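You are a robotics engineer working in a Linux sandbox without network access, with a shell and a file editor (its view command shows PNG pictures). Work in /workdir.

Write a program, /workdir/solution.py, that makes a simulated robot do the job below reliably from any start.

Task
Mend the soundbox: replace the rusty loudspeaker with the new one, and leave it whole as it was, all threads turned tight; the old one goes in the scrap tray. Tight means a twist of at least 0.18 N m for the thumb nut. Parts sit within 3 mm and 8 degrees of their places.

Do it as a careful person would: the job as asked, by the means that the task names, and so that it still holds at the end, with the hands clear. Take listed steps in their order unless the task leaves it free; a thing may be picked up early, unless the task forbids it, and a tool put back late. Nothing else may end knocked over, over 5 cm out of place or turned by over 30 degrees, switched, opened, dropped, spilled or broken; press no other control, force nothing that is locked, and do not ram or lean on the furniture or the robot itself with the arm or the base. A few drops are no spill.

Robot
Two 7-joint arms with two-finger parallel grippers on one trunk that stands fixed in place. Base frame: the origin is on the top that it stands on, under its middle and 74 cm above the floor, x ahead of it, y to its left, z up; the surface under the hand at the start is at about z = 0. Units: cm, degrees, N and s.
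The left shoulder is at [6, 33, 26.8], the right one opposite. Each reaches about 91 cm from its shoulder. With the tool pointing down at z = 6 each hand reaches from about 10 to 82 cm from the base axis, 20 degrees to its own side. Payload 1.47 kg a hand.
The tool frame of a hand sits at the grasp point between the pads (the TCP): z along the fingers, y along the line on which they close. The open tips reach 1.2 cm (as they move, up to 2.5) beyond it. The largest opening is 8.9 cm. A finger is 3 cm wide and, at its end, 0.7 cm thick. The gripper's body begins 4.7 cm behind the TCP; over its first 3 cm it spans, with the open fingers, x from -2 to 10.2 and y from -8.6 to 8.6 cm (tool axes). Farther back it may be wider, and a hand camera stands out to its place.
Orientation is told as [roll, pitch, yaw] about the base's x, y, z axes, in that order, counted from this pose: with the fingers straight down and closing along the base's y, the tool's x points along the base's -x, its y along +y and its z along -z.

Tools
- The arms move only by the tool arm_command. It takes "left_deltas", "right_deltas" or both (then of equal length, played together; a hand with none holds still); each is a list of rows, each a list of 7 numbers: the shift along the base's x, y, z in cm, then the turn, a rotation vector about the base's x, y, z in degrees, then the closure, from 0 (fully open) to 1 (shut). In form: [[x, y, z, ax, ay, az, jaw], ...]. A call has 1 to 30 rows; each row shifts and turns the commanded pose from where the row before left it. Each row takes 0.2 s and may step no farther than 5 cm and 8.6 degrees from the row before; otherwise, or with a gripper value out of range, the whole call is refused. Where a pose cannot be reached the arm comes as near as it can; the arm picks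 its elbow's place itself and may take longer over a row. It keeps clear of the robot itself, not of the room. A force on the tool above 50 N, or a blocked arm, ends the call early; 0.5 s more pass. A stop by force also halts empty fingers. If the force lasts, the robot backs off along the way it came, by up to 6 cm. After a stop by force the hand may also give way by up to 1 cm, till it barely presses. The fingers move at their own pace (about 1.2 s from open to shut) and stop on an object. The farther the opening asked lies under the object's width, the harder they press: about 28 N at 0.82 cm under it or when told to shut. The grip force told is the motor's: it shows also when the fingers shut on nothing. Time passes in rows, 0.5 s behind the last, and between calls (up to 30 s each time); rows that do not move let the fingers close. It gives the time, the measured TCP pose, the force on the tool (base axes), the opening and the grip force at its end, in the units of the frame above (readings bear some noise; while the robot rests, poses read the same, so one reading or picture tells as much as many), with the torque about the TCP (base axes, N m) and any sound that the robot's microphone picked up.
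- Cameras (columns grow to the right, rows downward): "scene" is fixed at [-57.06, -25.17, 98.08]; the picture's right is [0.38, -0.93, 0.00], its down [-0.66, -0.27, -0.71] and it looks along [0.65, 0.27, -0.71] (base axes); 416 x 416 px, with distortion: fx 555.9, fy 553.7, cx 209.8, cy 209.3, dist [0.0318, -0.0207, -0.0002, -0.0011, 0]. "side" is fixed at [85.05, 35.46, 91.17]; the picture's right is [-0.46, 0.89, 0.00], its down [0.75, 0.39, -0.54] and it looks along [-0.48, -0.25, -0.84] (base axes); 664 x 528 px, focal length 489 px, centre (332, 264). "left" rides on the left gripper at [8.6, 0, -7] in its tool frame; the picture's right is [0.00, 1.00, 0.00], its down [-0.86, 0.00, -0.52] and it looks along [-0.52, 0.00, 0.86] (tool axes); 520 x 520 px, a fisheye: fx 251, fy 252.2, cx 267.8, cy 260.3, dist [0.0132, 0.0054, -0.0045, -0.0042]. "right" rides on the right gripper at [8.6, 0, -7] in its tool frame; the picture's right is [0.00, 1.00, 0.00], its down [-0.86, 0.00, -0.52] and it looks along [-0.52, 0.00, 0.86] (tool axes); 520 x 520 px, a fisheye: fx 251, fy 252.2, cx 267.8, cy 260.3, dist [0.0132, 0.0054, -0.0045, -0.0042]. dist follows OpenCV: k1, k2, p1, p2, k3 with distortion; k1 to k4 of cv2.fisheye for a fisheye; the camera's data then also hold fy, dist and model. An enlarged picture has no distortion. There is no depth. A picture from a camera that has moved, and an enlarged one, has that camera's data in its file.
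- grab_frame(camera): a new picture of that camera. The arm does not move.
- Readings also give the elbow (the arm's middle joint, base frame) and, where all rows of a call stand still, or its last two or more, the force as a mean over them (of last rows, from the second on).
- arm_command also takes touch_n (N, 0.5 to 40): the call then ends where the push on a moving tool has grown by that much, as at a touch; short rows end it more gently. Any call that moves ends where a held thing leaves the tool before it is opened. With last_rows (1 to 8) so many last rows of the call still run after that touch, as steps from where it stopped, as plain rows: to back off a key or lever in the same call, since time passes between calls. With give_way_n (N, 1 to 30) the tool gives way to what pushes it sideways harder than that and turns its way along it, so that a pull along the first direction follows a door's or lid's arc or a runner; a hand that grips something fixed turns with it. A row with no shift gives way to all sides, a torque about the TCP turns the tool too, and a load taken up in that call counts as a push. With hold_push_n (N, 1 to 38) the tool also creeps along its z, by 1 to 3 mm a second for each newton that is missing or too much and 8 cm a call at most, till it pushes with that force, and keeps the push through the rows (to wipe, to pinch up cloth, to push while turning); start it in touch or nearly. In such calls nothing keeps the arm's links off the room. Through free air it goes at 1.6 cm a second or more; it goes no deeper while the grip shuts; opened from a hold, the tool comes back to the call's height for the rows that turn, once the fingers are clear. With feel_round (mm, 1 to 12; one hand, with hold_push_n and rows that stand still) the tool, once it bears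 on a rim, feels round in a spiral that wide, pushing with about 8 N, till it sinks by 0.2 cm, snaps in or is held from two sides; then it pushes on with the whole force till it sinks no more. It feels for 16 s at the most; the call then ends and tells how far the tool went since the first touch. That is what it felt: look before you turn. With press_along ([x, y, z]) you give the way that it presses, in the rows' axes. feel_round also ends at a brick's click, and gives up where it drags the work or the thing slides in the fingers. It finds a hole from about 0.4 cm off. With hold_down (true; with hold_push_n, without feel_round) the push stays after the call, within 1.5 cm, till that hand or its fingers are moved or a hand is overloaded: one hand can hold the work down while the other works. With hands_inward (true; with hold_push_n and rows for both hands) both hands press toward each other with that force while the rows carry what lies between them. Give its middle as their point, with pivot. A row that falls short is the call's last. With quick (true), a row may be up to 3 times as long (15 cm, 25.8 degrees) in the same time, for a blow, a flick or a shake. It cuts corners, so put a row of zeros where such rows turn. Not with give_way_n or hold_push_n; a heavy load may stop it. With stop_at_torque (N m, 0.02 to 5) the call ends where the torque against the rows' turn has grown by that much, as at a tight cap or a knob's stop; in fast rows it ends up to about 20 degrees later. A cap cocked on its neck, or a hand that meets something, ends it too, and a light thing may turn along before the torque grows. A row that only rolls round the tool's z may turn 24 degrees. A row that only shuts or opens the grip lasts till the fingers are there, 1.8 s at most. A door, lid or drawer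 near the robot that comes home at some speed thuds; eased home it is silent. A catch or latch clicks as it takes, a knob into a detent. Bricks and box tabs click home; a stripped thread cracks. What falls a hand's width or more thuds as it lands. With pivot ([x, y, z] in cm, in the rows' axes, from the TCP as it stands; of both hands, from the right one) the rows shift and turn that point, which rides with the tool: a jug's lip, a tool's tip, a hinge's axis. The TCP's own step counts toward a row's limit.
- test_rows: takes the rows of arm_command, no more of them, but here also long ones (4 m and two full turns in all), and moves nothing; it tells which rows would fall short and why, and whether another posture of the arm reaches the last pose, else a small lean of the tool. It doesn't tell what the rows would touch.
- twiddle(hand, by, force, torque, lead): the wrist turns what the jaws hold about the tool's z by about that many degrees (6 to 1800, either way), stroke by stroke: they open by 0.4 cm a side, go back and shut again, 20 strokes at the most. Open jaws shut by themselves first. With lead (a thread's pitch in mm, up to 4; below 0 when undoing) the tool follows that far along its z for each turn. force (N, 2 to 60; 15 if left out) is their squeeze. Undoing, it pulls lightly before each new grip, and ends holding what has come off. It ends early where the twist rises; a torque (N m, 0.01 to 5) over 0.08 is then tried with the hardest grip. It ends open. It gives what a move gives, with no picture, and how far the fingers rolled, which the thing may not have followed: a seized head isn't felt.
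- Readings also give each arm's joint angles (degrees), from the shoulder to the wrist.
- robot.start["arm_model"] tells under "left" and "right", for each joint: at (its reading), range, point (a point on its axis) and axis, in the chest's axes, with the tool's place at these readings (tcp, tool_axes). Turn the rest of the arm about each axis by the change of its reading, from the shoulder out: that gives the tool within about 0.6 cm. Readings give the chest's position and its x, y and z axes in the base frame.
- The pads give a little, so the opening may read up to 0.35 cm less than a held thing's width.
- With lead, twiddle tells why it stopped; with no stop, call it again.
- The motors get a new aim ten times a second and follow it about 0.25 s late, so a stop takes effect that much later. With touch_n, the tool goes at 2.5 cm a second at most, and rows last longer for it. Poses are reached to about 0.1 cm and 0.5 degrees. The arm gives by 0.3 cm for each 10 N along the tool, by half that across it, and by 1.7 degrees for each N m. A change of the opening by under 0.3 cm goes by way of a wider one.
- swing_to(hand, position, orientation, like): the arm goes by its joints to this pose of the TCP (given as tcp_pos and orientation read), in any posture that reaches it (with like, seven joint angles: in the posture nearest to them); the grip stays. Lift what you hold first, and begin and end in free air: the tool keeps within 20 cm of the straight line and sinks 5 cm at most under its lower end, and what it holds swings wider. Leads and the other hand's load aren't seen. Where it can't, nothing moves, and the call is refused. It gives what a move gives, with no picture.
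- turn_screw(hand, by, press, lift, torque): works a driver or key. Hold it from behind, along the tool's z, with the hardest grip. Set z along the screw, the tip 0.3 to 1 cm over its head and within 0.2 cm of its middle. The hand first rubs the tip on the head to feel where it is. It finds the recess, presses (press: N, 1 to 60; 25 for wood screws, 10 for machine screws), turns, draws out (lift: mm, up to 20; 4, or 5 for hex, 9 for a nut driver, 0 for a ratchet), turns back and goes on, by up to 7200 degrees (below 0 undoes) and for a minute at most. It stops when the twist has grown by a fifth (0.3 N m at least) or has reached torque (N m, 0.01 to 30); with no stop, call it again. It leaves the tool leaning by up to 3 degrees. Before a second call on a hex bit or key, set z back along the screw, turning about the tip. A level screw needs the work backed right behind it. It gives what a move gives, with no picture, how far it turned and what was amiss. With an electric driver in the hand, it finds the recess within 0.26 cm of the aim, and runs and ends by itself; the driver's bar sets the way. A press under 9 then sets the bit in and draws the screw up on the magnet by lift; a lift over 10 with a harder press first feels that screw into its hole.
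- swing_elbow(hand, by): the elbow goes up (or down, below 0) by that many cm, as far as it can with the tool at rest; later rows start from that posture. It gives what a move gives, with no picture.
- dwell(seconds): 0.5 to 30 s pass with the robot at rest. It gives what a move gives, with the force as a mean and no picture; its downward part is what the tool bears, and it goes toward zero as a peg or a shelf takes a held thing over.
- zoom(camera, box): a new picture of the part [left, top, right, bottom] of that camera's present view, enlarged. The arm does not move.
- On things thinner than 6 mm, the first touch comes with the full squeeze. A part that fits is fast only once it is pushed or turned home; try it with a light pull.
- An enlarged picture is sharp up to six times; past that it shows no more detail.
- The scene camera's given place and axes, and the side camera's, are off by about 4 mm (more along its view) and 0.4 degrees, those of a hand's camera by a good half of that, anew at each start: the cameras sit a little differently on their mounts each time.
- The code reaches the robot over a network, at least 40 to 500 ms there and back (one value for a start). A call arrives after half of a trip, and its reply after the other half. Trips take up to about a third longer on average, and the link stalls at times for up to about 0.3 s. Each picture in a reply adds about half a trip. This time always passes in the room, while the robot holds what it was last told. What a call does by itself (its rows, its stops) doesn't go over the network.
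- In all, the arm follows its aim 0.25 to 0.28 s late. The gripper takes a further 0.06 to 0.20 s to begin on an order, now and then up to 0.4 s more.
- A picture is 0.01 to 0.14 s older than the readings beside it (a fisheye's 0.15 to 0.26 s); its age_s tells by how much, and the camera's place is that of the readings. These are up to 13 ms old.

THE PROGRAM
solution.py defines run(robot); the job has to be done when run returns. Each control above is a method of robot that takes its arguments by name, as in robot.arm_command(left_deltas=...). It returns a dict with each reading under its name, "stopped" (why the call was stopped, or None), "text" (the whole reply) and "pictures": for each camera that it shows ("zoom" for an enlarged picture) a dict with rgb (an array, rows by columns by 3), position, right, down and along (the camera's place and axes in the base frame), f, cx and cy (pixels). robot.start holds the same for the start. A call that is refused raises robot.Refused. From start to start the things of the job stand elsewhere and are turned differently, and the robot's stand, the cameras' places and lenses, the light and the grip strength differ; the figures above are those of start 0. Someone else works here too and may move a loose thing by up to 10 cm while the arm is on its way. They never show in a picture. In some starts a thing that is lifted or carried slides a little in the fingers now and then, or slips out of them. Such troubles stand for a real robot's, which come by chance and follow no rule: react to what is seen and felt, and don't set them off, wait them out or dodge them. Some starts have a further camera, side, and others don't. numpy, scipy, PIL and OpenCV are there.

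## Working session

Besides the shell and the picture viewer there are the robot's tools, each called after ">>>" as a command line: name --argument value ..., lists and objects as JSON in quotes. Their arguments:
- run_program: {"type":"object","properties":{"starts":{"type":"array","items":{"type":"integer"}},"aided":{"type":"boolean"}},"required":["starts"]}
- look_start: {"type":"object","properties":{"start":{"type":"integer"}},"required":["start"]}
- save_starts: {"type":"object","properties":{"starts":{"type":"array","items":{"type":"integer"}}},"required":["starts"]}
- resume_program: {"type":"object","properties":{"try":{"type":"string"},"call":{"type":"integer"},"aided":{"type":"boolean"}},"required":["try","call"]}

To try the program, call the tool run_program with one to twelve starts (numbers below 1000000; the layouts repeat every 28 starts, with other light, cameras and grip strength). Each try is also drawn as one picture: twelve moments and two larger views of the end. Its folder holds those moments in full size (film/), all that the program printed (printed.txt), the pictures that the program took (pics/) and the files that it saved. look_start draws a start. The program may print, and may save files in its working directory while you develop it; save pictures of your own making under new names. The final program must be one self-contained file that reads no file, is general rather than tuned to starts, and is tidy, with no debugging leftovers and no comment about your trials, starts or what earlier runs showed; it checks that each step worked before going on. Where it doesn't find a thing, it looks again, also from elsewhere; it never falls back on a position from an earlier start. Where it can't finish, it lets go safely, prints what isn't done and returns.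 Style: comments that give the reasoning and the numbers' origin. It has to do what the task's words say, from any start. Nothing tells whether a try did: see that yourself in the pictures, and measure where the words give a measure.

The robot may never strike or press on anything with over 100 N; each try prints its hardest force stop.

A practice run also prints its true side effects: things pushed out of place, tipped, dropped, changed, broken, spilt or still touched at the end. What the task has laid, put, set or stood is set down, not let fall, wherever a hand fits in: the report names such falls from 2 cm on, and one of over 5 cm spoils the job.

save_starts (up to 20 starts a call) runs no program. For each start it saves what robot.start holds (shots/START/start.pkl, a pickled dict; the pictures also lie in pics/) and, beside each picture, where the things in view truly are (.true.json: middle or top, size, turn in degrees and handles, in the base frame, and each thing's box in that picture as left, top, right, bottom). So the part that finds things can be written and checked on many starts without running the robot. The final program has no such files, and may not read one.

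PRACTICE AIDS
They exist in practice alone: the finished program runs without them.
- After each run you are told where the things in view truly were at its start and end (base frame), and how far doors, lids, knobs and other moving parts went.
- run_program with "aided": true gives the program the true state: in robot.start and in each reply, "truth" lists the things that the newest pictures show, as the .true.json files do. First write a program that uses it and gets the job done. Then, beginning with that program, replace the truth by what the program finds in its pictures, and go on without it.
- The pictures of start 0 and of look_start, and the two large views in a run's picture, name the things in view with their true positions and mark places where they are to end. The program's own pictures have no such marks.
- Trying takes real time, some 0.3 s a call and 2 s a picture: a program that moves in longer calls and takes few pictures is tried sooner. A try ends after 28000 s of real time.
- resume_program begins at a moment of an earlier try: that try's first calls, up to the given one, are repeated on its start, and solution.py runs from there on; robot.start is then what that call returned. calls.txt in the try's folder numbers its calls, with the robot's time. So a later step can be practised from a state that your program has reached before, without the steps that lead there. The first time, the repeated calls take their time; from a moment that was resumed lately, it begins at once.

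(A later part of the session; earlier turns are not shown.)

```bash
cd /workdir && python3 summ.py 025; grep -n "cannot\|STEP\|SETBACK" runs/025_start48/log.txt | cut -c1-260 | head -60
```

```text
025_start44 miss n jam 2 rolled [2539, 2, 2444, 2] badfits 0 j3 83 j7 156 F3 cannot 0 slides low
025_start45 miss  jam 1 rolled [2214, 1, 2213, 0] badfits 2 j3 119 j7 164 F3 cannot 0 slides fit strap[0.1,-0.1,-4.0,0.3] low 84pan:0.66/0.83
025_start46 miss scccc jam 0 rolled [2204, 1, 2171, 1] badfits 1 j3 83 j7 172 F4 cannot 10 slides takecover[-1.2,0.0,-3.4,0.4] scraloudspeaker[-0.0,-0.2,0.5,-0.5] low 26Hcov:0.59/0.00
025_start47 miss nnnnnnnn jam 0 rolled [2146, 21, 2189, 1] badfits 3 j3 50 j7 167 F4 cannot 0 slides fit strap[0.1,-0.3,-0.8,-1.1] low 51pan:0.97/0.58 105Hnut:0.60/0.00
025_start48 miss  jam 0 rolled [] badfits 0 j3 63 j7 172 F2 cannot 129 slides low
025_start49 miss snnn jam 1 rolled [2229, 1, 2179, 1] badfits 1 j3 82 j7 171 F4 cannot 0 slides takecover[-0.0,-0.5,0.1,0.2] takestrap[-0.1,0.1,0.0,-0.5] takestrap[0.0,-0.2,-0.0,-0.3] fit strap[0.1,-0.1,0.0,-0.4] fit nut[-0.1,0.2,0.0,0.6] low 36lou:0.95/0.65 39lou:0.95/0.58
025_start50 miss  jam 1 rolled [2281, 1, 2220, 1] badfits 0 j3 66 j7 161 F3 cannot 0 slides takecover[-0.0,-0.5,0.3,0.1] low 18nut:0.69/0.92 47pan:0.99/0.63
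025_start51 miss  jam 0 rolled [2259, 1, 2204, 1] badfits 0 j3 78 j7 172 F3 cannot 0 slides low
025_start52 miss snn jam 0 rolled [2357, 1, 2291, 1] badfits 1 j3 73 j7 173 F3 cannot 0 slides scraloudspeaker[0.0,-0.1,0.2,-0.2] fit loudspeaker[0.0,-0.2,-0.1,-0.0] fit strap[-0.0,-0.2,0.0,0.2] fit strap[-0.1,0.1,0.2,1.6] low 73pan:0.60/0.86
025_start53 miss nnnnnnn jam 0 rolled [2230, 1, 2272, 1] badfits 2 j3 71 j7 172 F2 cannot 0 slides scraloudspeaker[-0.0,-0.1,0.4,-0.1] fit strap[0.0,-0.3,-0.3,-0.0] low 45pan:0.99/0.59
025_start54 miss nnn jam 0 rolled [2186, 1, 2243, 1] badfits 0 j3 72 j7 172 F3 cannot 0 slides fit cover[0.0,-0.4,0.1,0.0] low
025_start55 miss n jam 1 rolled [2148, 1, 2151, 1] badfits 1 j3 61 j7 172 F3 cannot 0 slides takestrap[0.1,-0.1,0.0,-1.6] fit strap[-0.1,0.1,0.1,1.7] low 39lou:0.96/0.58
1:STEP find the panel
24:STEP take off the thumb nut
49:STEP take off the thumb nut
69:SETBACK the thumb nut did not come off
72:   cannot right [15.10 -15.88 19.00] 24 right hand would fall short: row 2, 3, 4, 5, 6, 7, 8, 9, 10, 11, 12, 13, 14, 15, 16, 17, 18, 19, 20, 21, 22, 23, 24, 25 (row 2: the arm would meet the robot's body; short by 0.0 cm and 4.0 degrees; an
97:STEP take off the rear cover
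99:   cannot right [14.92 -16.27 19.00] 24 right hand would fall short: row 4, 5, 6, 7, 8 (row 4: the arm would meet the robot's body; short by 3.2 cm and 4.0 degrees; another posture of the arm reaches the last pose)
100:   cannot right [14.92 -16.27 19.00] 24 right hand would fall short: row 2, 3, 4, 6, 7, 8, 9 (row 2: the arm would meet the robot's body; short by 3.6 cm and 3.0 degrees; another posture of the arm reaches the last pose)
101:   cannot right [15.22 -12.28 19.00] 20 right hand would fall short: row 3, 4, 5, 6, 7, 8 (row 3: the arm would meet the robot's body; short by 0.5 cm and 1.0 degrees; another posture of the arm reaches the last pose)
102:   cannot right [15.22 -12.28 19.00] 20 right hand would fall short: row 2, 3, 4, 5, 6, 9 (row 2: the arm would meet the robot's body; short by 3.5 cm and 4.0 degrees; another posture of the arm reaches the last pose)
103:   cannot right [15.52 -8.29 19.00] -163 right hand would fall short: row 3, 4, 5, 6, 7, 8, 9, 10, 11, 12, 13, 14, 15 (row 3: the arm would meet the robot's body; short by 0.8 cm and 6.0 degrees; another posture of the arm reaches the last p
104:   cannot right [15.52 -8.29 19.00] -163 right hand would fall short: row 3, 4, 5, 6, 7, 8, 9, 10, 11, 12, 13, 14, 15, 16 (row 3: the arm would meet the robot's body; short by 1.8 cm and 13.0 degrees; another posture of the arm reaches the l
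105:   cannot right [15.22 -12.28 19.00] -160 right hand would fall short: row 3, 4, 5, 6, 7, 8, 9, 10, 11, 12, 13, 14, 15 (row 3: the arm would meet the robot's body; short by 0.9 cm and 6.0 degrees; another posture of the arm reaches the last p
106:   cannot right [15.22 -12.28 19.00] -160 right hand would fall short: row 3, 4, 5, 6, 7, 8, 9, 10, 11, 12, 13, 14, 15, 16 (row 3: the arm would meet the robot's body; short by 0.8 cm and 7.0 degrees; another posture of the arm reaches the la
108:   cannot right [14.92 -16.27 19.00] 24 right hand would fall short: row 4, 5, 6, 7, 8 (row 4: the arm would meet the robot's body; short by 3.2 cm and 4.0 degrees; another posture of the arm reaches the last pose)
109:   cannot right [14.92 -16.27 19.00] 24 right hand would fall short: row 2, 3, 4, 6, 7, 8, 9 (row 2: the arm would meet the robot's body; short by 3.6 cm and 3.0 degrees; another posture of the arm reaches the last pose)
110:   cannot right [15.22 -12.28 19.00] 20 right hand would fall short: row 3, 4, 5, 6, 7, 8 (row 3: the arm would meet the robot's body; short by 0.5 cm and 1.0 degrees; another posture of the arm reaches the last pose)
111:   cannot right [15.22 -12.28 19.00] 20 right hand would fall short: row 2, 3, 4, 5, 6, 9 (row 2: the arm would meet the robot's body; short by 3.5 cm and 4.0 degrees; another posture of the arm reaches the last pose)
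112:   cannot right [15.52 -8.29 19.00] -163 right hand would fall short: row 3, 4, 5, 6, 7, 8, 9, 10, 11, 12, 13, 14, 15 (row 3: the arm would meet the robot's body; short by 0.8 cm and 6.0 degrees; another posture of the arm reaches the last p
113:   cannot right [15.52 -8.29 19.00] -163 right hand would fall short: row 3, 4, 5, 6, 7, 8, 9, 10, 11, 12, 13, 14, 15, 16 (row 3: the arm would meet the robot's body; short by 1.8 cm and 13.0 degrees; another posture of the arm reaches the l
114:   cannot right [15.22 -12.28 19.00] -160 right hand would fall short: row 3, 4, 5, 6, 7, 8, 9, 10, 11, 12, 13, 14, 15 (row 3: the arm would meet the robot's body; short by 0.9 cm and 6.0 degrees; another posture of the arm reaches the last p
115:   cannot right [15.22 -12.28 19.00] -160 right hand would fall short: row 3, 4, 5, 6, 7, 8, 9, 10, 11, 12, 13, 14, 15, 16 (row 3: the arm would meet the robot's body; short by 0.8 cm and 7.0 degrees; another posture of the arm reaches the la
116:SETBACK the place is out of reach
117:   cannot right [14.92 -16.27 19.00] 24 right hand would fall short: row 4, 5, 6, 7, 8 (row 4: the arm would meet the robot's body; short by 3.2 cm and 4.0 degrees; another posture of the arm reaches the last pose)
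118:   cannot right [14.92 -16.27 19.00] 24 right hand would fall short: row 2, 3, 4, 6, 7, 8, 9 (row 2: the arm would meet the robot's body; short by 3.6 cm and 3.0 degrees; another posture of the arm reaches the last pose)
119:   cannot right [15.22 -12.28 19.00] 20 right hand would fall short: row 3, 4, 5, 6, 7, 8 (row 3: the arm would meet the robot's body; short by 0.5 cm and 1.0 degrees; another posture of the arm reaches the last pose)
120:   cannot right [15.22 -12.28 19.00] 20 right hand would fall short: row 2, 3, 4, 5, 6, 9 (row 2: the arm would meet the robot's body; short by 3.5 cm and 4.0 degrees; another posture of the arm reaches the last pose)
121:   cannot right [15.52 -8.29 19.00] -163 right hand would fall short: row 3, 4, 5, 6, 7, 8, 9, 10, 11, 12, 13, 14, 15 (row 3: the arm would meet the robot's body; short by 0.8 cm and 6.0 degrees; another posture of the arm reaches the last p
122:   cannot right [15.52 -8.29 19.00] -163 right hand would fall short: row 3, 4, 5, 6, 7, 8, 9, 10, 11, 12, 13, 14, 15, 16 (row 3: the arm would meet the robot's body; short by 1.8 cm and 13.0 degrees; another posture of the arm reaches the l
123:   cannot right [15.22 -12.28 19.00] -160 right hand would fall short: row 3, 4, 5, 6, 7, 8, 9, 10, 11, 12, 13, 14, 15 (row 3: the arm would meet the robot's body; short by 0.9 cm and 6.0 degrees; another posture of the arm reaches the last p
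124:   cannot right [15.22 -12.28 19.00] -160 right hand would fall short: row 3, 4, 5, 6, 7, 8, 9, 10, 11, 12, 13, 14, 15, 16 (row 3: the arm would meet the robot's body; short by 0.8 cm and 7.0 degrees; another posture of the arm reaches the la
126:   cannot right [14.92 -16.27 19.00] 24 right hand would fall short: row 4, 5, 6, 7, 8 (row 4: the arm would meet the robot's body; short by 3.2 cm and 4.0 degrees; another posture of the arm reaches the last pose)
127:   cannot right [14.92 -16.27 19.00] 24 right hand would fall short: row 2, 3, 4, 6, 7, 8, 9 (row 2: the arm would meet the robot's body; short by 3.6 cm and 3.0 degrees; another posture of the arm reaches the last pose)
128:   cannot right [15.22 -12.28 19.00] 20 right hand would fall short: row 3, 4, 5, 6, 7, 8 (row 3: the arm would meet the robot's body; short by 0.5 cm and 1.0 degrees; another posture of the arm reaches the last pose)
129:   cannot right [15.22 -12.28 19.00] 20 right hand would fall short: row 2, 3, 4, 5, 6, 9 (row 2: the arm would meet the robot's body; short by 3.5 cm and 4.0 degrees; another posture of the arm reaches the last pose)
130:   cannot right [15.52 -8.29 19.00] -163 right hand would fall short: row 3, 4, 5, 6, 7, 8, 9, 10, 11, 12, 13, 14, 15 (row 3: the arm would meet the robot's body; short by 0.8 cm and 6.0 degrees; another posture of the arm reaches the last p
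131:   cannot right [15.52 -8.29 19.00] -163 right hand would fall short: row 3, 4, 5, 6, 7, 8, 9, 10, 11, 12, 13, 14, 15, 16 (row 3: the arm would meet the robot's body; short by 1.8 cm and 13.0 degrees; another posture of the arm reaches the l
132:   cannot right [15.22 -12.28 19.00] -160 right hand would fall short: row 3, 4, 5, 6, 7, 8, 9, 10, 11, 12, 13, 14, 15 (row 3: the arm would meet the robot's body; short by 0.9 cm and 6.0 degrees; another posture of the arm reaches the last p
133:   cannot right [15.22 -12.28 19.00] -160 right hand would fall short: row 3, 4, 5, 6, 7, 8, 9, 10, 11, 12, 13, 14, 15, 16 (row 3: the arm would meet the robot's body; short by 0.8 cm and 7.0 degrees; another posture of the arm reaches the la
134:SETBACK the place is out of reach
135:   cannot right [14.92 -16.27 19.00] 24 right hand would fall short: row 4, 5, 6, 7, 8 (row 4: the arm would meet the robot's body; short by 3.2 cm and 4.0 degrees; another posture of the arm reaches the last pose)
136:   cannot right [14.92 -16.27 19.00] 24 right hand would fall short: row 2, 3, 4, 6, 7, 8, 9 (row 2: the arm would meet the robot's body; short by 3.6 cm and 3.0 degrees; another posture of the arm reaches the last pose)
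137:   cannot right [15.22 -12.28 19.00] 20 right hand would fall short: row 3, 4, 5, 6, 7, 8 (row 3: the arm would meet the robot's body; short by 0.5 cm and 1.0 degrees; another posture of the arm reaches the last pose)
138:   cannot right [15.22 -12.28 19.00] 20 right hand would fall short: row 2, 3, 4, 5, 6, 9 (row 2: the arm would meet the robot's body; short by 3.5 cm and 4.0 degrees; another posture of the arm reaches the last pose)
139:   cannot right [15.52 -8.29 19.00] -163 right hand would fall short: row 3, 4, 5, 6, 7, 8, 9, 10, 11, 12, 13, 14, 15 (row 3: the arm would meet the robot's body; short by 0.8 cm and 6.0 degrees; another posture of the arm reaches the last p
140:   cannot right [15.52 -8.29 19.00] -163 right hand would fall short: row 3, 4, 5, 6, 7, 8, 9, 10, 11, 12, 13, 14, 15, 16 (row 3: the arm would meet the robot's body; short by 1.8 cm and 13.0 degrees; another posture of the arm reaches the l
141:   cannot right [15.22 -12.28 19.00] -160 right hand would fall short: row 3, 4, 5, 6, 7, 8, 9, 10, 11, 12, 13, 14, 15 (row 3: the arm would meet the robot's body; short by 0.9 cm and 6.0 degrees; another posture of the arm reaches the last p
142:   cannot right [15.22 -12.28 19.00] -160 right hand would fall short: row 3, 4, 5, 6, 7, 8, 9, 10, 11, 12, 13, 14, 15, 16 (row 3: the arm would meet the robot's body; short by 0.8 cm and 7.0 degrees; another posture of the arm reaches the la
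144:   cannot right [14.92 -16.27 19.00] 24 right hand would fall short: row 4, 5, 6, 7, 8 (row 4: the arm would meet the robot's body; short by 3.2 cm and 4.0 degrees; another posture of the arm reaches the last pose)
145:   cannot right [14.92 -16.27 19.00] 24 right hand would fall short: row 2, 3, 4, 6, 7, 8, 9 (row 2: the arm would meet the robot's body; short by 3.6 cm and 3.0 degrees; another posture of the arm reaches the last pose)
146:   cannot right [15.22 -12.28 19.00] 20 right hand would fall short: row 3, 4, 5, 6, 7, 8 (row 3: the arm would meet the robot's body; short by 0.5 cm and 1.0 degrees; another posture of the arm reaches the last pose)
147:   cannot right [15.22 -12.28 19.00] 20 right hand would fall short: row 2, 3, 4, 5, 6, 9 (row 2: the arm would meet the robot's body; short by 3.5 cm and 4.0 degrees; another posture of the arm reaches the last pose)
148:   cannot right [15.52 -8.29 19.00] -163 right hand would fall short: row 3, 4, 5, 6, 7, 8, 9, 10, 11, 12, 13, 14, 15 (row 3: the arm would meet the robot's body; short by 0.8 cm and 6.0 degrees; another posture of the arm reaches the last p
149:   cannot right [15.52 -8.29 19.00] -163 right hand would fall short: row 3, 4, 5, 6, 7, 8, 9, 10, 11, 12, 13, 14, 15, 16 (row 3: the arm would meet the robot's body; short by 1.8 cm and 13.0 degrees; another posture of the arm reaches the l
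150:   cannot right [15.22 -12.28 19.00] -160 right hand would fall short: row 3, 4, 5, 6, 7, 8, 9, 10, 11, 12, 13, 14, 15 (row 3: the arm would meet the robot's body; short by 0.9 cm and 6.0 degrees; another posture of the arm reaches the last p
151:   cannot right [15.22 -12.28 19.00] -160 right hand would fall short: row 3, 4, 5, 6, 7, 8, 9, 10, 11, 12, 13, 14, 15, 16 (row 3: the arm would meet the robot's body; short by 0.8 cm and 7.0 degrees; another posture of the arm reaches the la
152:SETBACK the place is out of reach
153:   cannot right [14.92 -16.27 19.00] 24 right hand would fall short: row 4, 5, 6, 7, 8 (row 4: the arm would meet the robot's body; short by 3.2 cm and 4.0 degrees; another posture of the arm reaches the last pose)
154:   cannot right [14.92 -16.27 19.00] 24 right hand would fall short: row 2, 3, 4, 6, 7, 8, 9 (row 2: the arm would meet the robot's body; short by 3.6 cm and 3.0 degrees; another posture of the arm reaches the last pose)
155:   cannot right [15.22 -12.28 19.00] 20 right hand would fall short: row 3, 4, 5, 6, 7, 8 (row 3: the arm would meet the robot's body; short by 0.5 cm and 1.0 degrees; another posture of the arm reaches the last pose)
```

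View /workdir/runs/025_start48/film.png

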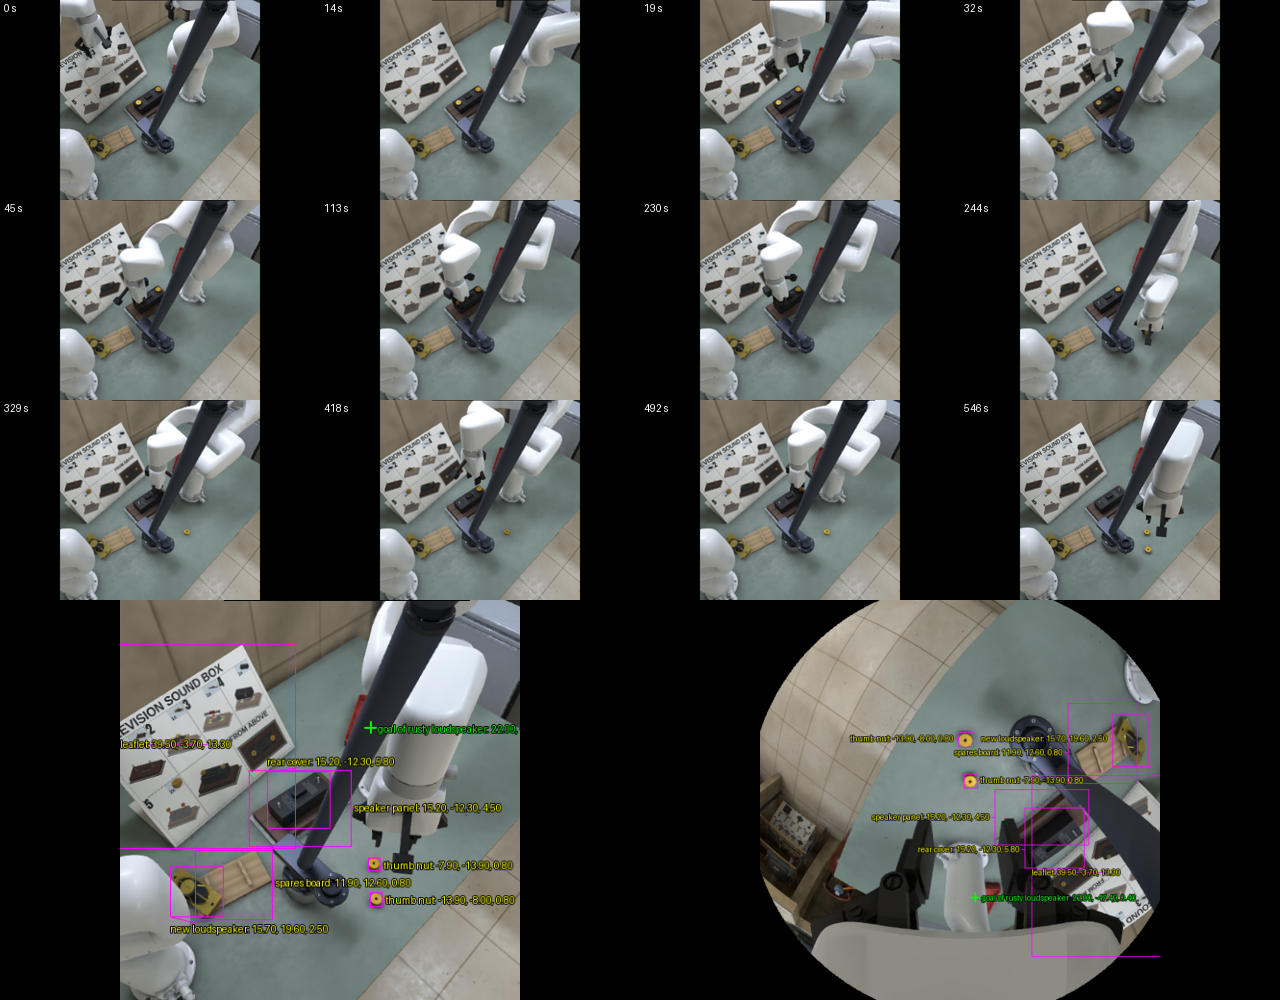

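```bash
cd /workdir && sed -n 1,98p runs/025_start48/log.txt | cut -c1-250
```

```text
STEP find the panel
2 l arm 6  [38.58 -5.36 38.96] [0.0, 0.0, 0.0] F [-0.6, -0.1, -0.4] gap 8.86 j 7 -130  
3 l swi 0  [36.73 -3.05 38.90] [0.0, -0.1, 10.5] F [-0.2, -1.1, 0.7] gap 8.86 j 7 -120  
5 r arm 4  [28.72 -44.86 39.05] [0.0, 0.0, 0.0] F [-0.3, -0.5, -0.1] gap 8.9 j 17 137  
6 r swi 0  [26.08 -43.47 39.03] [0.1, -0.2, 32.4] F [-0.9, 0.3, 0.0] gap 8.9 j 1 118  
   fit 1  panel [15.26 -11.71 -0.19] yaw 86.1 tilt 0.1 edges 0.97 col 0.86
   fit 2  new loudspeaker [15.34 20.25 -0.49] yaw 7.1 tilt 4.6 edges 0.47 col 0.86
   fit 3  new loudspeaker [20.18 19.79 1.26] yaw -0.4 tilt 11.7 edges 0.12 col 0.56
   fit 4  scrap tray [21.33 -46.44 0.01] yaw 120.4 tilt 0.0 edges 0.92 col 0.86
   fit 5  new loudspeaker [15.25 19.33 1.05] yaw 10.5 tilt 10.8 edges 0.87 col 0.47
14 l arm 13  [42.37 12.01 48.18] [-0.1, 0.1, 100.1] F [0.7, -0.6, -0.1] gap 8.86 j -1 -50  
19 r arm 23  [11.66 -10.48 29.04] [0.1, 0.2, 161.5] F [-0.6, 0.1, -0.4] gap 8.9 j 30 60  
   fit 6  panel [15.71 -11.95 0.17] yaw 86.1 tilt 0.2 edges 0.98 col 0.86
22 r arm 7  [11.67 -10.71 15.89] [-0.3, 0.0, 160.5] F [-0.9, -0.2, -0.4] gap 8.9 j 43 60  
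   fit 7  panel [15.71 -12.00 0.18] yaw 86.1 tilt 0.1 edges 0.97 col 0.86
25 r arm 10  [14.87 -17.55 16.05] [0.2, 0.2, -145.1] F [0.8, -0.8, -0.7] gap 8.9 j 20 8  
   fit 8  panel [15.68 -11.71 0.21] yaw 86.0 tilt 0.1 edges 0.91 col 0.86
28 r arm 11  [11.95 -15.87 15.96] [0.1, -0.1, -84.2] F [-0.4, -0.5, -0.6] gap 8.9 j 11 -34  
   fit 9  panel [15.36 -11.55 0.19] yaw 86.1 tilt 0.1 edges 0.93 col 0.86
29 r arm 2  [11.92 -15.96 18.96] [0.1, -0.1, -84.3] F [0.3, -0.5, 0.2] gap 8.9 j 11 -35  
32 r arm 10  [18.93 -13.51 18.99] [-0.2, 0.1, -28.5] F [0.6, 0.5, -0.2] gap 8.9 j -9 -88  
   fit 10  panel [15.06 -11.74 0.16] yaw 86.1 tilt 0.1 edges 0.99 col 0.86
calibration [-0.07 0.22 0.36 0.03 0.17 0.07] -0.0009 [-0.06 -0.34 0.04 -0.00 -0.02 0.01] 0.45
STEP take off the thumb nut
35 r arm 11  [15.13 -15.90 19.00] [0.1, -0.1, -94.0] F [-0.4, -0.1, 0.5] gap 8.9 j 9 -32  
   fit 11  panel [15.37 -11.90 0.02] yaw 86.2 tilt 0.1 edges 0.97 col 0.86
37 r arm 6  [15.69 -5.95 17.12] [-0.1, 0.1, -93.5] F [1.4, -0.4, -0.3] gap 8.9 j 17 -26  
39 r arm 1  [15.69 -5.96 17.11] [-0.1, 0.2, -93.5] F [-1.2, -0.1, -0.1] gap 4.44 j 17 -26  
   fit 12  thumb nut [15.81 -6.04 7.28] yaw 101.2 tilt 0.6 edges 0.97 col 0.91
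42 r arm 11 {'touch_n': 5} [15.83 -6.12 12.41] [0.2, -0.4, -93.9] F [-0.4, -0.4, 0.4] gap 4.44 j 19 -25  
   fit 13  thumb nut [15.80 -6.03 7.32] yaw 101.2 tilt 0.4 edges 0.91 col 0.91
45 r arm 11 {'touch_n': 5} [15.80 -6.07 10.12] [-0.2, 0.0, -93.9] F [-1.0, -0.3, -0.3] gap 4.44 j 20 -26  
46 r arm 2  [15.83 -6.03 10.01] [-0.2, 0.0, -93.9] F [0.8, -0.8, -0.1] gap 4.44 j 20 -26  
113 r twi 0 {'by': -1800} [15.78 -6.09 10.10] [-0.3, 0.2, 96.3] F [-0.9, -0.2, 1.0] gap 3.92 j -55 -176  ['fingers rolled: -910.0', 'strokes: 6']
186 r twi 0 {'by': -1800} [15.76 -6.03 10.24] [-0.5, -0.7, 97.1] F [-0.7, 0.3, -0.2] gap 3.92 j -55 -176  ['fingers rolled: -900.0', 'strokes: 6']
230 r twi 0 {'by': -1800} [15.67 -6.08 10.92] [0.1, -0.6, 87.1] F [0.2, -0.5, -0.6] gap 2.61 j -46 -172 it has come off its thread and is still held ['fingers rolled: -530.0', 'strokes: 4']
231 r arm 1  [15.67 -6.08 10.91] [0.1, -0.6, 87.1] F [-0.4, 0.8, -0.6] gap 2.61 j -46 -172  
233 r arm 2 {'touch_n': 15} [15.64 -6.11 14.17] [0.1, -0.6, 87.0] F [-0.1, 0.3, -0.8] gap 2.61 j -45 -170  
   fit 14 held thumb nut [15.68 -6.05 11.70] yaw -79.7 tilt 1.3 edges 0.84 col 0.00
   held [0.03 -0.05 -2.47 -0.41 -1.92 -166.69]
238 r arm 21  [-7.98 -13.99 13.95] [1.1, -0.2, -53.2] F [-0.6, 0.2, 0.1] gap 2.61 j 20 -13  
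   fit 15 held thumb nut [-7.93 -14.03 11.47] yaw 140.1 tilt 1.3 edges 0.84 col 0.00
   held [0.04 -0.04 -2.47 -0.34 -1.66 -166.59]
244 r arm 24 {'touch_n': 4} [-8.03 -13.95 3.26] [1.2, -0.2, -53.2] F [-0.4, 0.1, -0.3] gap 2.61 j 27 -12  
247 r arm 12 {'touch_n': 2.5} [-8.00 -13.91 2.56] [1.2, -0.2, -53.2] F [-0.5, -0.3, -0.4] gap 2.61 j 28 -12 stopped in row 9 (right hand): the force on the tool changed by as much as was asked; the commanded pose now l 
248 r arm 1  [-8.00 -13.91 2.55] [1.1, -0.2, -53.2] F [-0.4, 0.9, -0.1] gap 4.25 j 28 -12  
249 r arm 4  [-8.09 -13.87 12.42] [1.3, 0.0, -53.6] F [0.0, 0.4, 0.6] gap 4.25 j 22 -13  
   fit 16  thumb nut [-7.95 -13.93 0.05] yaw 140.3 tilt 0.6 edges 0.93 col 0.97
STEP take off the thumb nut
251 r arm 3  [-7.96 -13.92 19.00] [1.3, -0.1, -53.6] F [-0.2, 0.0, 0.1] gap 4.25 j 19 -13  
253 r arm 10  [15.02 -16.04 18.94] [0.2, 0.2, -93.7] F [0.4, -0.3, 0.0] gap 4.25 j -9 -16  
   fit 17  panel [15.35 -11.88 0.01] yaw 86.4 tilt 0.1 edges 0.98 col 0.86
255 r arm 3  [15.04 -17.74 17.10] [-0.1, -0.2, -93.7] F [-0.2, 0.3, 0.8] gap 4.25 j -10 -18  
256 r arm 1  [15.04 -17.74 17.10] [-0.1, -0.2, -93.7] F [-0.3, -0.6, -0.2] gap 4.39 j -10 -18  
   fit 18  thumb nut [14.95 -17.80 7.31] yaw 101.3 tilt 0.5 edges 0.97 col 0.87
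259 r arm 11 {'touch_n': 5} [14.90 -17.87 12.54] [-0.1, -0.2, -93.7] F [0.3, 0.9, 0.4] gap 4.39 j -11 -18  
   fit 19  thumb nut [14.98 -17.81 7.31] yaw 101.3 tilt 0.4 edges 0.89 col 0.97
262 r arm 11 {'touch_n': 5} [14.97 -17.73 10.11] [0.1, 0.2, -93.2] F [-0.4, -0.3, -0.3] gap 4.39 j -28 -8  
263 r arm 2  [14.97 -17.71 10.00] [0.1, 0.2, -93.7] F [0.9, 0.3, 0.2] gap 4.39 j -28 -8  
264 r arm 1  [15.01 -17.87 10.00] [-0.2, -0.2, -93.7] F [-0.6, 0.5, 0.0] gap 4.39 j -28 -8  
329 r twi 0 {'by': -1800} [14.92 -17.81 10.17] [-0.2, -0.3, 26.4] F [0.5, -0.6, 0.2] gap 3.87 j -28 -127  ['fingers rolled: -840.0', 'strokes: 6']
397 r twi 0 {'by': -1800} [14.88 -17.98 10.20] [0.2, -0.1, 88.8] F [-0.5, 0.4, 0.7] gap 3.93 j -63 -158  ['fingers rolled: -460.0', 'strokes: 6']
400 r twi 0 {'by': -1800} [14.88 -17.98 10.20] [0.2, -0.1, 88.8] F [0.4, 0.0, -0.4] gap 2.55 j -63 -158 the wrist has no room to roll ['fingers rolled: 0.0', 'strokes: 0']
402 r twi 0 {'by': -1800} [14.88 -17.98 10.20] [0.2, -0.1, 88.8] F [-0.2, 0.2, 0.7] gap 2.55 j -63 -158 the wrist has no room to roll ['fingers rolled: 0.0', 'strokes: 0']
404 r twi 0 {'by': -1800} [14.88 -17.98 10.20] [0.2, -0.1, 88.8] F [0.3, 0.7, 0.7] gap 2.55 j -63 -158 the wrist has no room to roll ['fingers rolled: 0.0', 'strokes: 0']
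406 r twi 0 {'by': -1800} [14.88 -17.98 10.20] [0.2, -0.1, 88.8] F [0.1, 0.4, 1.0] gap 2.55 j -63 -158 the wrist has no room to roll ['fingers rolled: 0.0', 'strokes: 0']
408 r twi 0 {'by': -1800} [14.88 -17.98 10.20] [0.2, -0.1, 88.8] F [-0.4, -0.1, -0.1] gap 2.55 j -63 -158 the wrist has no room to roll ['fingers rolled: 0.0', 'strokes: 0']
410 r twi 0 {'by': -1800} [14.88 -17.99 10.20] [0.2, 0.0, 88.8] F [0.3, 0.8, 0.3] gap 2.55 j -63 -158 the wrist has no room to roll ['fingers rolled: 0.0', 'strokes: 0']
SETBACK the thumb nut did not come off
411 r arm 2  [14.93 -17.99 14.06] [0.1, -0.2, 88.8] F [0.5, 0.3, 0.2] gap 4.43 j -52 -155  
412 r arm 2  [14.68 -17.93 19.06] [0.1, -0.1, 88.9] F [0.3, -0.1, 0.0] gap 4.43 j -41 -152  
   cannot right [15.10 -15.88 19.00] 24 right hand would fall short: row 2, 3, 4, 5, 6, 7, 8, 9, 10, 11, 12, 13, 14, 15, 16, 17, 18, 19, 20, 21, 22, 23, 24, 25 (row 2: the arm would meet the robot's body; short by 0.0 cm and 4.0 degrees; an
418 r arm 27  [15.34 -15.80 18.96] [0.3, -0.1, -93.5] F [0.0, -0.3, 0.0] gap 4.43 j -26 1  
   fit 20  panel [15.22 -12.29 -0.00] yaw 85.7 tilt 0.1 edges 0.89 col 0.86
420 r arm 4  [14.73 -18.16 17.02] [-0.1, 0.2, -94.5] F [-0.7, 0.9, -0.4] gap 4.43 j -26 0  
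420 r arm 1  [14.73 -18.15 17.02] [-0.1, 0.2, -94.5] F [-0.8, -0.4, -0.9] gap 4.43 j -26 0  
   fit 21  thumb nut [14.77 -18.19 7.60] yaw 80.6 tilt 0.5 edges 0.98 col 0.90
423 r arm 10 {'touch_n': 5} [14.86 -18.15 12.94] [-0.1, 0.2, -94.5] F [0.5, -0.3, 1.0] gap 4.43 j -31 -1  
   fit 22  thumb nut [14.77 -18.20 7.60] yaw 80.7 tilt 0.4 edges 0.94 col 0.97
427 r arm 12 {'touch_n': 5} [14.61 -18.28 10.34] [0.0, -0.3, -94.2] F [0.4, 0.0, 0.8] gap 4.43 j -35 -1  
428 r arm 2  [14.86 -18.20 10.32] [-0.1, -0.3, -94.2] F [-0.6, -0.7, 0.4] gap 4.43 j -35 -1  
428 r arm 1  [14.71 -18.20 10.31] [0.3, 0.1, -94.2] F [0.2, -0.1, -0.4] gap 4.43 j -35 -1  
492 r twi 0 {'by': -1800} [14.79 -18.19 10.58] [0.2, 0.1, 15.9] F [1.4, -0.6, -0.1] gap 3.87 j -48 -101  ['fingers rolled: -830.0', 'strokes: 6']
510 r twi 0 {'by': -1800} [14.85 -18.22 11.11] [0.2, 0.4, 16.1] F [0.2, 0.7, 0.1] gap 2.56 j -40 -107 it has come off its thread and is still held ['fingers rolled: -180.0', 'strokes: 2']
510 r arm 1  [14.85 -18.23 11.10] [0.2, 0.4, 16.1] F [0.1, 1.0, -0.9] gap 2.56 j -40 -107  
512 r arm 2 {'touch_n': 15} [14.71 -18.25 14.23] [0.2, 0.3, 16.1] F [0.1, 0.0, -0.6] gap 2.56 j -34 -107  
   fit 23 held thumb nut [14.66 -18.27 11.46] yaw -171.2 tilt 0.6 edges 0.88 col 0.00
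   held [-0.10 -0.02 -2.71 -0.53 0.32 172.69]
516 r arm 14  [-13.84 -8.14 14.16] [0.3, 0.3, -51.3] F [0.1, 0.5, -0.6] gap 2.56 j 13 -5  
   fit 24 held thumb nut [-13.89 -8.07 11.43] yaw 121.5 tilt 1.5 edges 0.90 col 0.00
   held [-0.08 -0.02 -2.71 -0.54 0.39 172.65]
522 r arm 24 {'touch_n': 4} [-13.90 -8.06 3.42] [0.2, 0.6, -51.2] F [0.2, 0.1, -0.3] gap 2.56 j 17 -2  
524 r arm 11 {'touch_n': 2.5} [-13.93 -8.00 2.88] [0.2, 0.6, -51.2] F [-0.5, -0.4, 0.8] gap 2.56 j 17 -1 stopped in row 7 (right hand): the force on the tool changed by as much as was asked; the commanded pose now l 
526 r arm 1  [-13.85 -8.04 2.89] [0.2, 0.6, -51.2] F [-0.5, -0.3, -0.6] gap 4.17 j 17 -1  
527 r arm 4  [-13.85 -8.01 12.88] [0.2, 0.3, -51.3] F [0.5, -0.5, 0.0] gap 4.17 j 16 -6  
   fit 25  thumb nut [-13.94 -8.01 -0.03] yaw 120.9 tilt 0.2 edges 0.97 col 0.97
STEP take off the rear cover
528 r arm 3  [-13.97 -8.01 19.03] [0.3, 0.3, -51.2] F [0.6, -0.2, 0.3] gap 4.17 j 13 -6  
```

```bash
cd /workdir && ls runs/025_start48/pics | head -40; cat tile.py; cat dev.py | head -40; cat runs/025_start48/calls.txt | head -30
```

```text
000_left.json
000_left.png
000_right.json
000_right.png
000_scene.json
000_scene.png
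000_side.json
000_side.png
006_left.json
006_left.png
007_zoom.json
007_zoom.png
008_zoom.json
008_zoom.png
009_zoom.json
009_zoom.png
010_zoom.json
010_zoom.png
011_right.json
011_right.png
012_zoom.json
012_zoom.png
019_zoom.json
019_zoom.png
022_zoom.json
022_zoom.png
026_zoom.json
026_zoom.png
029_zoom.json
029_zoom.png
034_zoom.json
034_zoom.png
037_zoom.json
037_zoom.png
042_zoom.json
042_zoom.png
044_zoom.json
044_zoom.png
056_zoom.json
056_zoom.png
import sys,cv2,numpy as np
# tile.py out cols size files...
out=sys.argv[1]; n=int(sys.argv[2]); S=int(sys.argv[3]); ims=[]
for f in sys.argv[4:]:
    im=cv2.imread(f)
    k=S/max(im.shape[:2]); im=cv2.resize(im,None,fx=k,fy=k,interpolation=cv2.INTER_AREA if k<1 else cv2.INTER_CUBIC)
    c=np.zeros((S,S,3),np.uint8); c[:im.shape[0],:im.shape[1]]=im[:S,:S]
    p=f.split('/')
    cv2.putText(c,(p[1] if len(p)>2 else '')+' '+p[-1][:-4],(5,16),0,0.5,(0,255,255),1); ims.append(c)
while len(ims)%n: ims.append(np.zeros_like(ims[0]))
cv2.imwrite(out,np.vstack([np.hstack(ims[i:i+n]) for i in range(0,len(ims),n)]))
import sys,glob,json,numpy as np,cv2
def lib(*names):
    g={'PIXEL_SHIFT':0.0}
    for f in sorted(glob.glob('/workdir/src/*.py')):
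        if not names or f.split('/')[-1][0] in names: exec(compile(open(f).read(),f,'exec'),g)
    return g
def load(f):
    f=glob.glob(f)[0] if '*' in f else f
    p=json.load(open(f[:-4]+'.json')); p['rgb']=cv2.imread(f)[:,:,::-1].copy(); return p
def draw(g,view,items,k=2,crop=None,match=False):
    im=cv2.resize(view.rgb[:,:,::-1].astype('u1'),None,fx=k,fy=k,interpolation=cv2.INTER_CUBIC)
    for it in items:
        shape,T=it[:2]; scr=[(s,t) for s,t,*_ in items if s is not shape]
        e=g['Edges'](view,shape,T,scr)
        if not len(e.points): continue
        e.match(2)
        for p,m,o in zip(e.pixels,e.matched,e.offset):
            q=(p+.5)*k-.5; cv2.circle(im,(int(q[0]*8),int(q[1]*8)),8,(0,255,0) if m and abs(o)<1.2 else (255,0,255),-1,cv2.LINE_AA,3)
    return im
def sheet(ims,cols,size=None,out='/workdir/v/a.png'):
    if size: ims=[cv2.resize(i,None,fx=size/max(i.shape[:2]),fy=size/max(i.shape[:2]),interpolation=cv2.INTER_AREA) for i in ims]
    h=max(i.shape[0] for i in ims);w=max(i.shape[1] for i in ims)
    ims=[np.pad(i,((0,h-i.shape[0]),(0,w-i.shape[1]),(0,0))) for i in ims]
    while len(ims)%cols: ims.append(np.zeros_like(ims[0]))
    cv2.imwrite(out,np.vstack([np.hstack(ims[i:i+cols]) for i in range(0,len(ims),cols)]))
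1 2.4 s arm_command
2 3.3 s swing_to
3 4.7 s arm_command
4 6.0 s swing_to
5 6.0 s grab_frame
6 6.3 s zoom
7 7.6 s zoom
8 8.2 s zoom
9 8.8 s zoom
10 9.1 s grab_frame
11 10.1 s zoom
12 10.7 s test_rows
13 13.9 s arm_command
14 14.0 s test_rows
15 19.1 s arm_command
16 19.2 s zoom
17 19.7 s test_rows
18 21.6 s arm_command
19 21.7 s zoom
20 22.1 s test_rows
21 24.6 s arm_command
22 24.7 s zoom
23 25.1 s test_rows
24 27.9 s arm_command
25 27.9 s zoom
26 29.2 s arm_command
27 29.3 s test_rows
28 31.8 s arm_command
29 31.9 s zoom
30 32.4 s test_rows
```

```bash
cd /workdir && P=runs/025_start48/pics; ls $P | grep -v zoom | grep png; python3 tile.py v/a.png 3 520 $P/000_scene.png $P/000_side.png $P/006_left.png $P/011_right.png $(ls $P/*_right.png | sed -n 3,4p)
```

```text
000_left.png
000_right.png
000_scene.png
000_side.png
006_left.png
011_right.png
057_right.png
113_right.png
```

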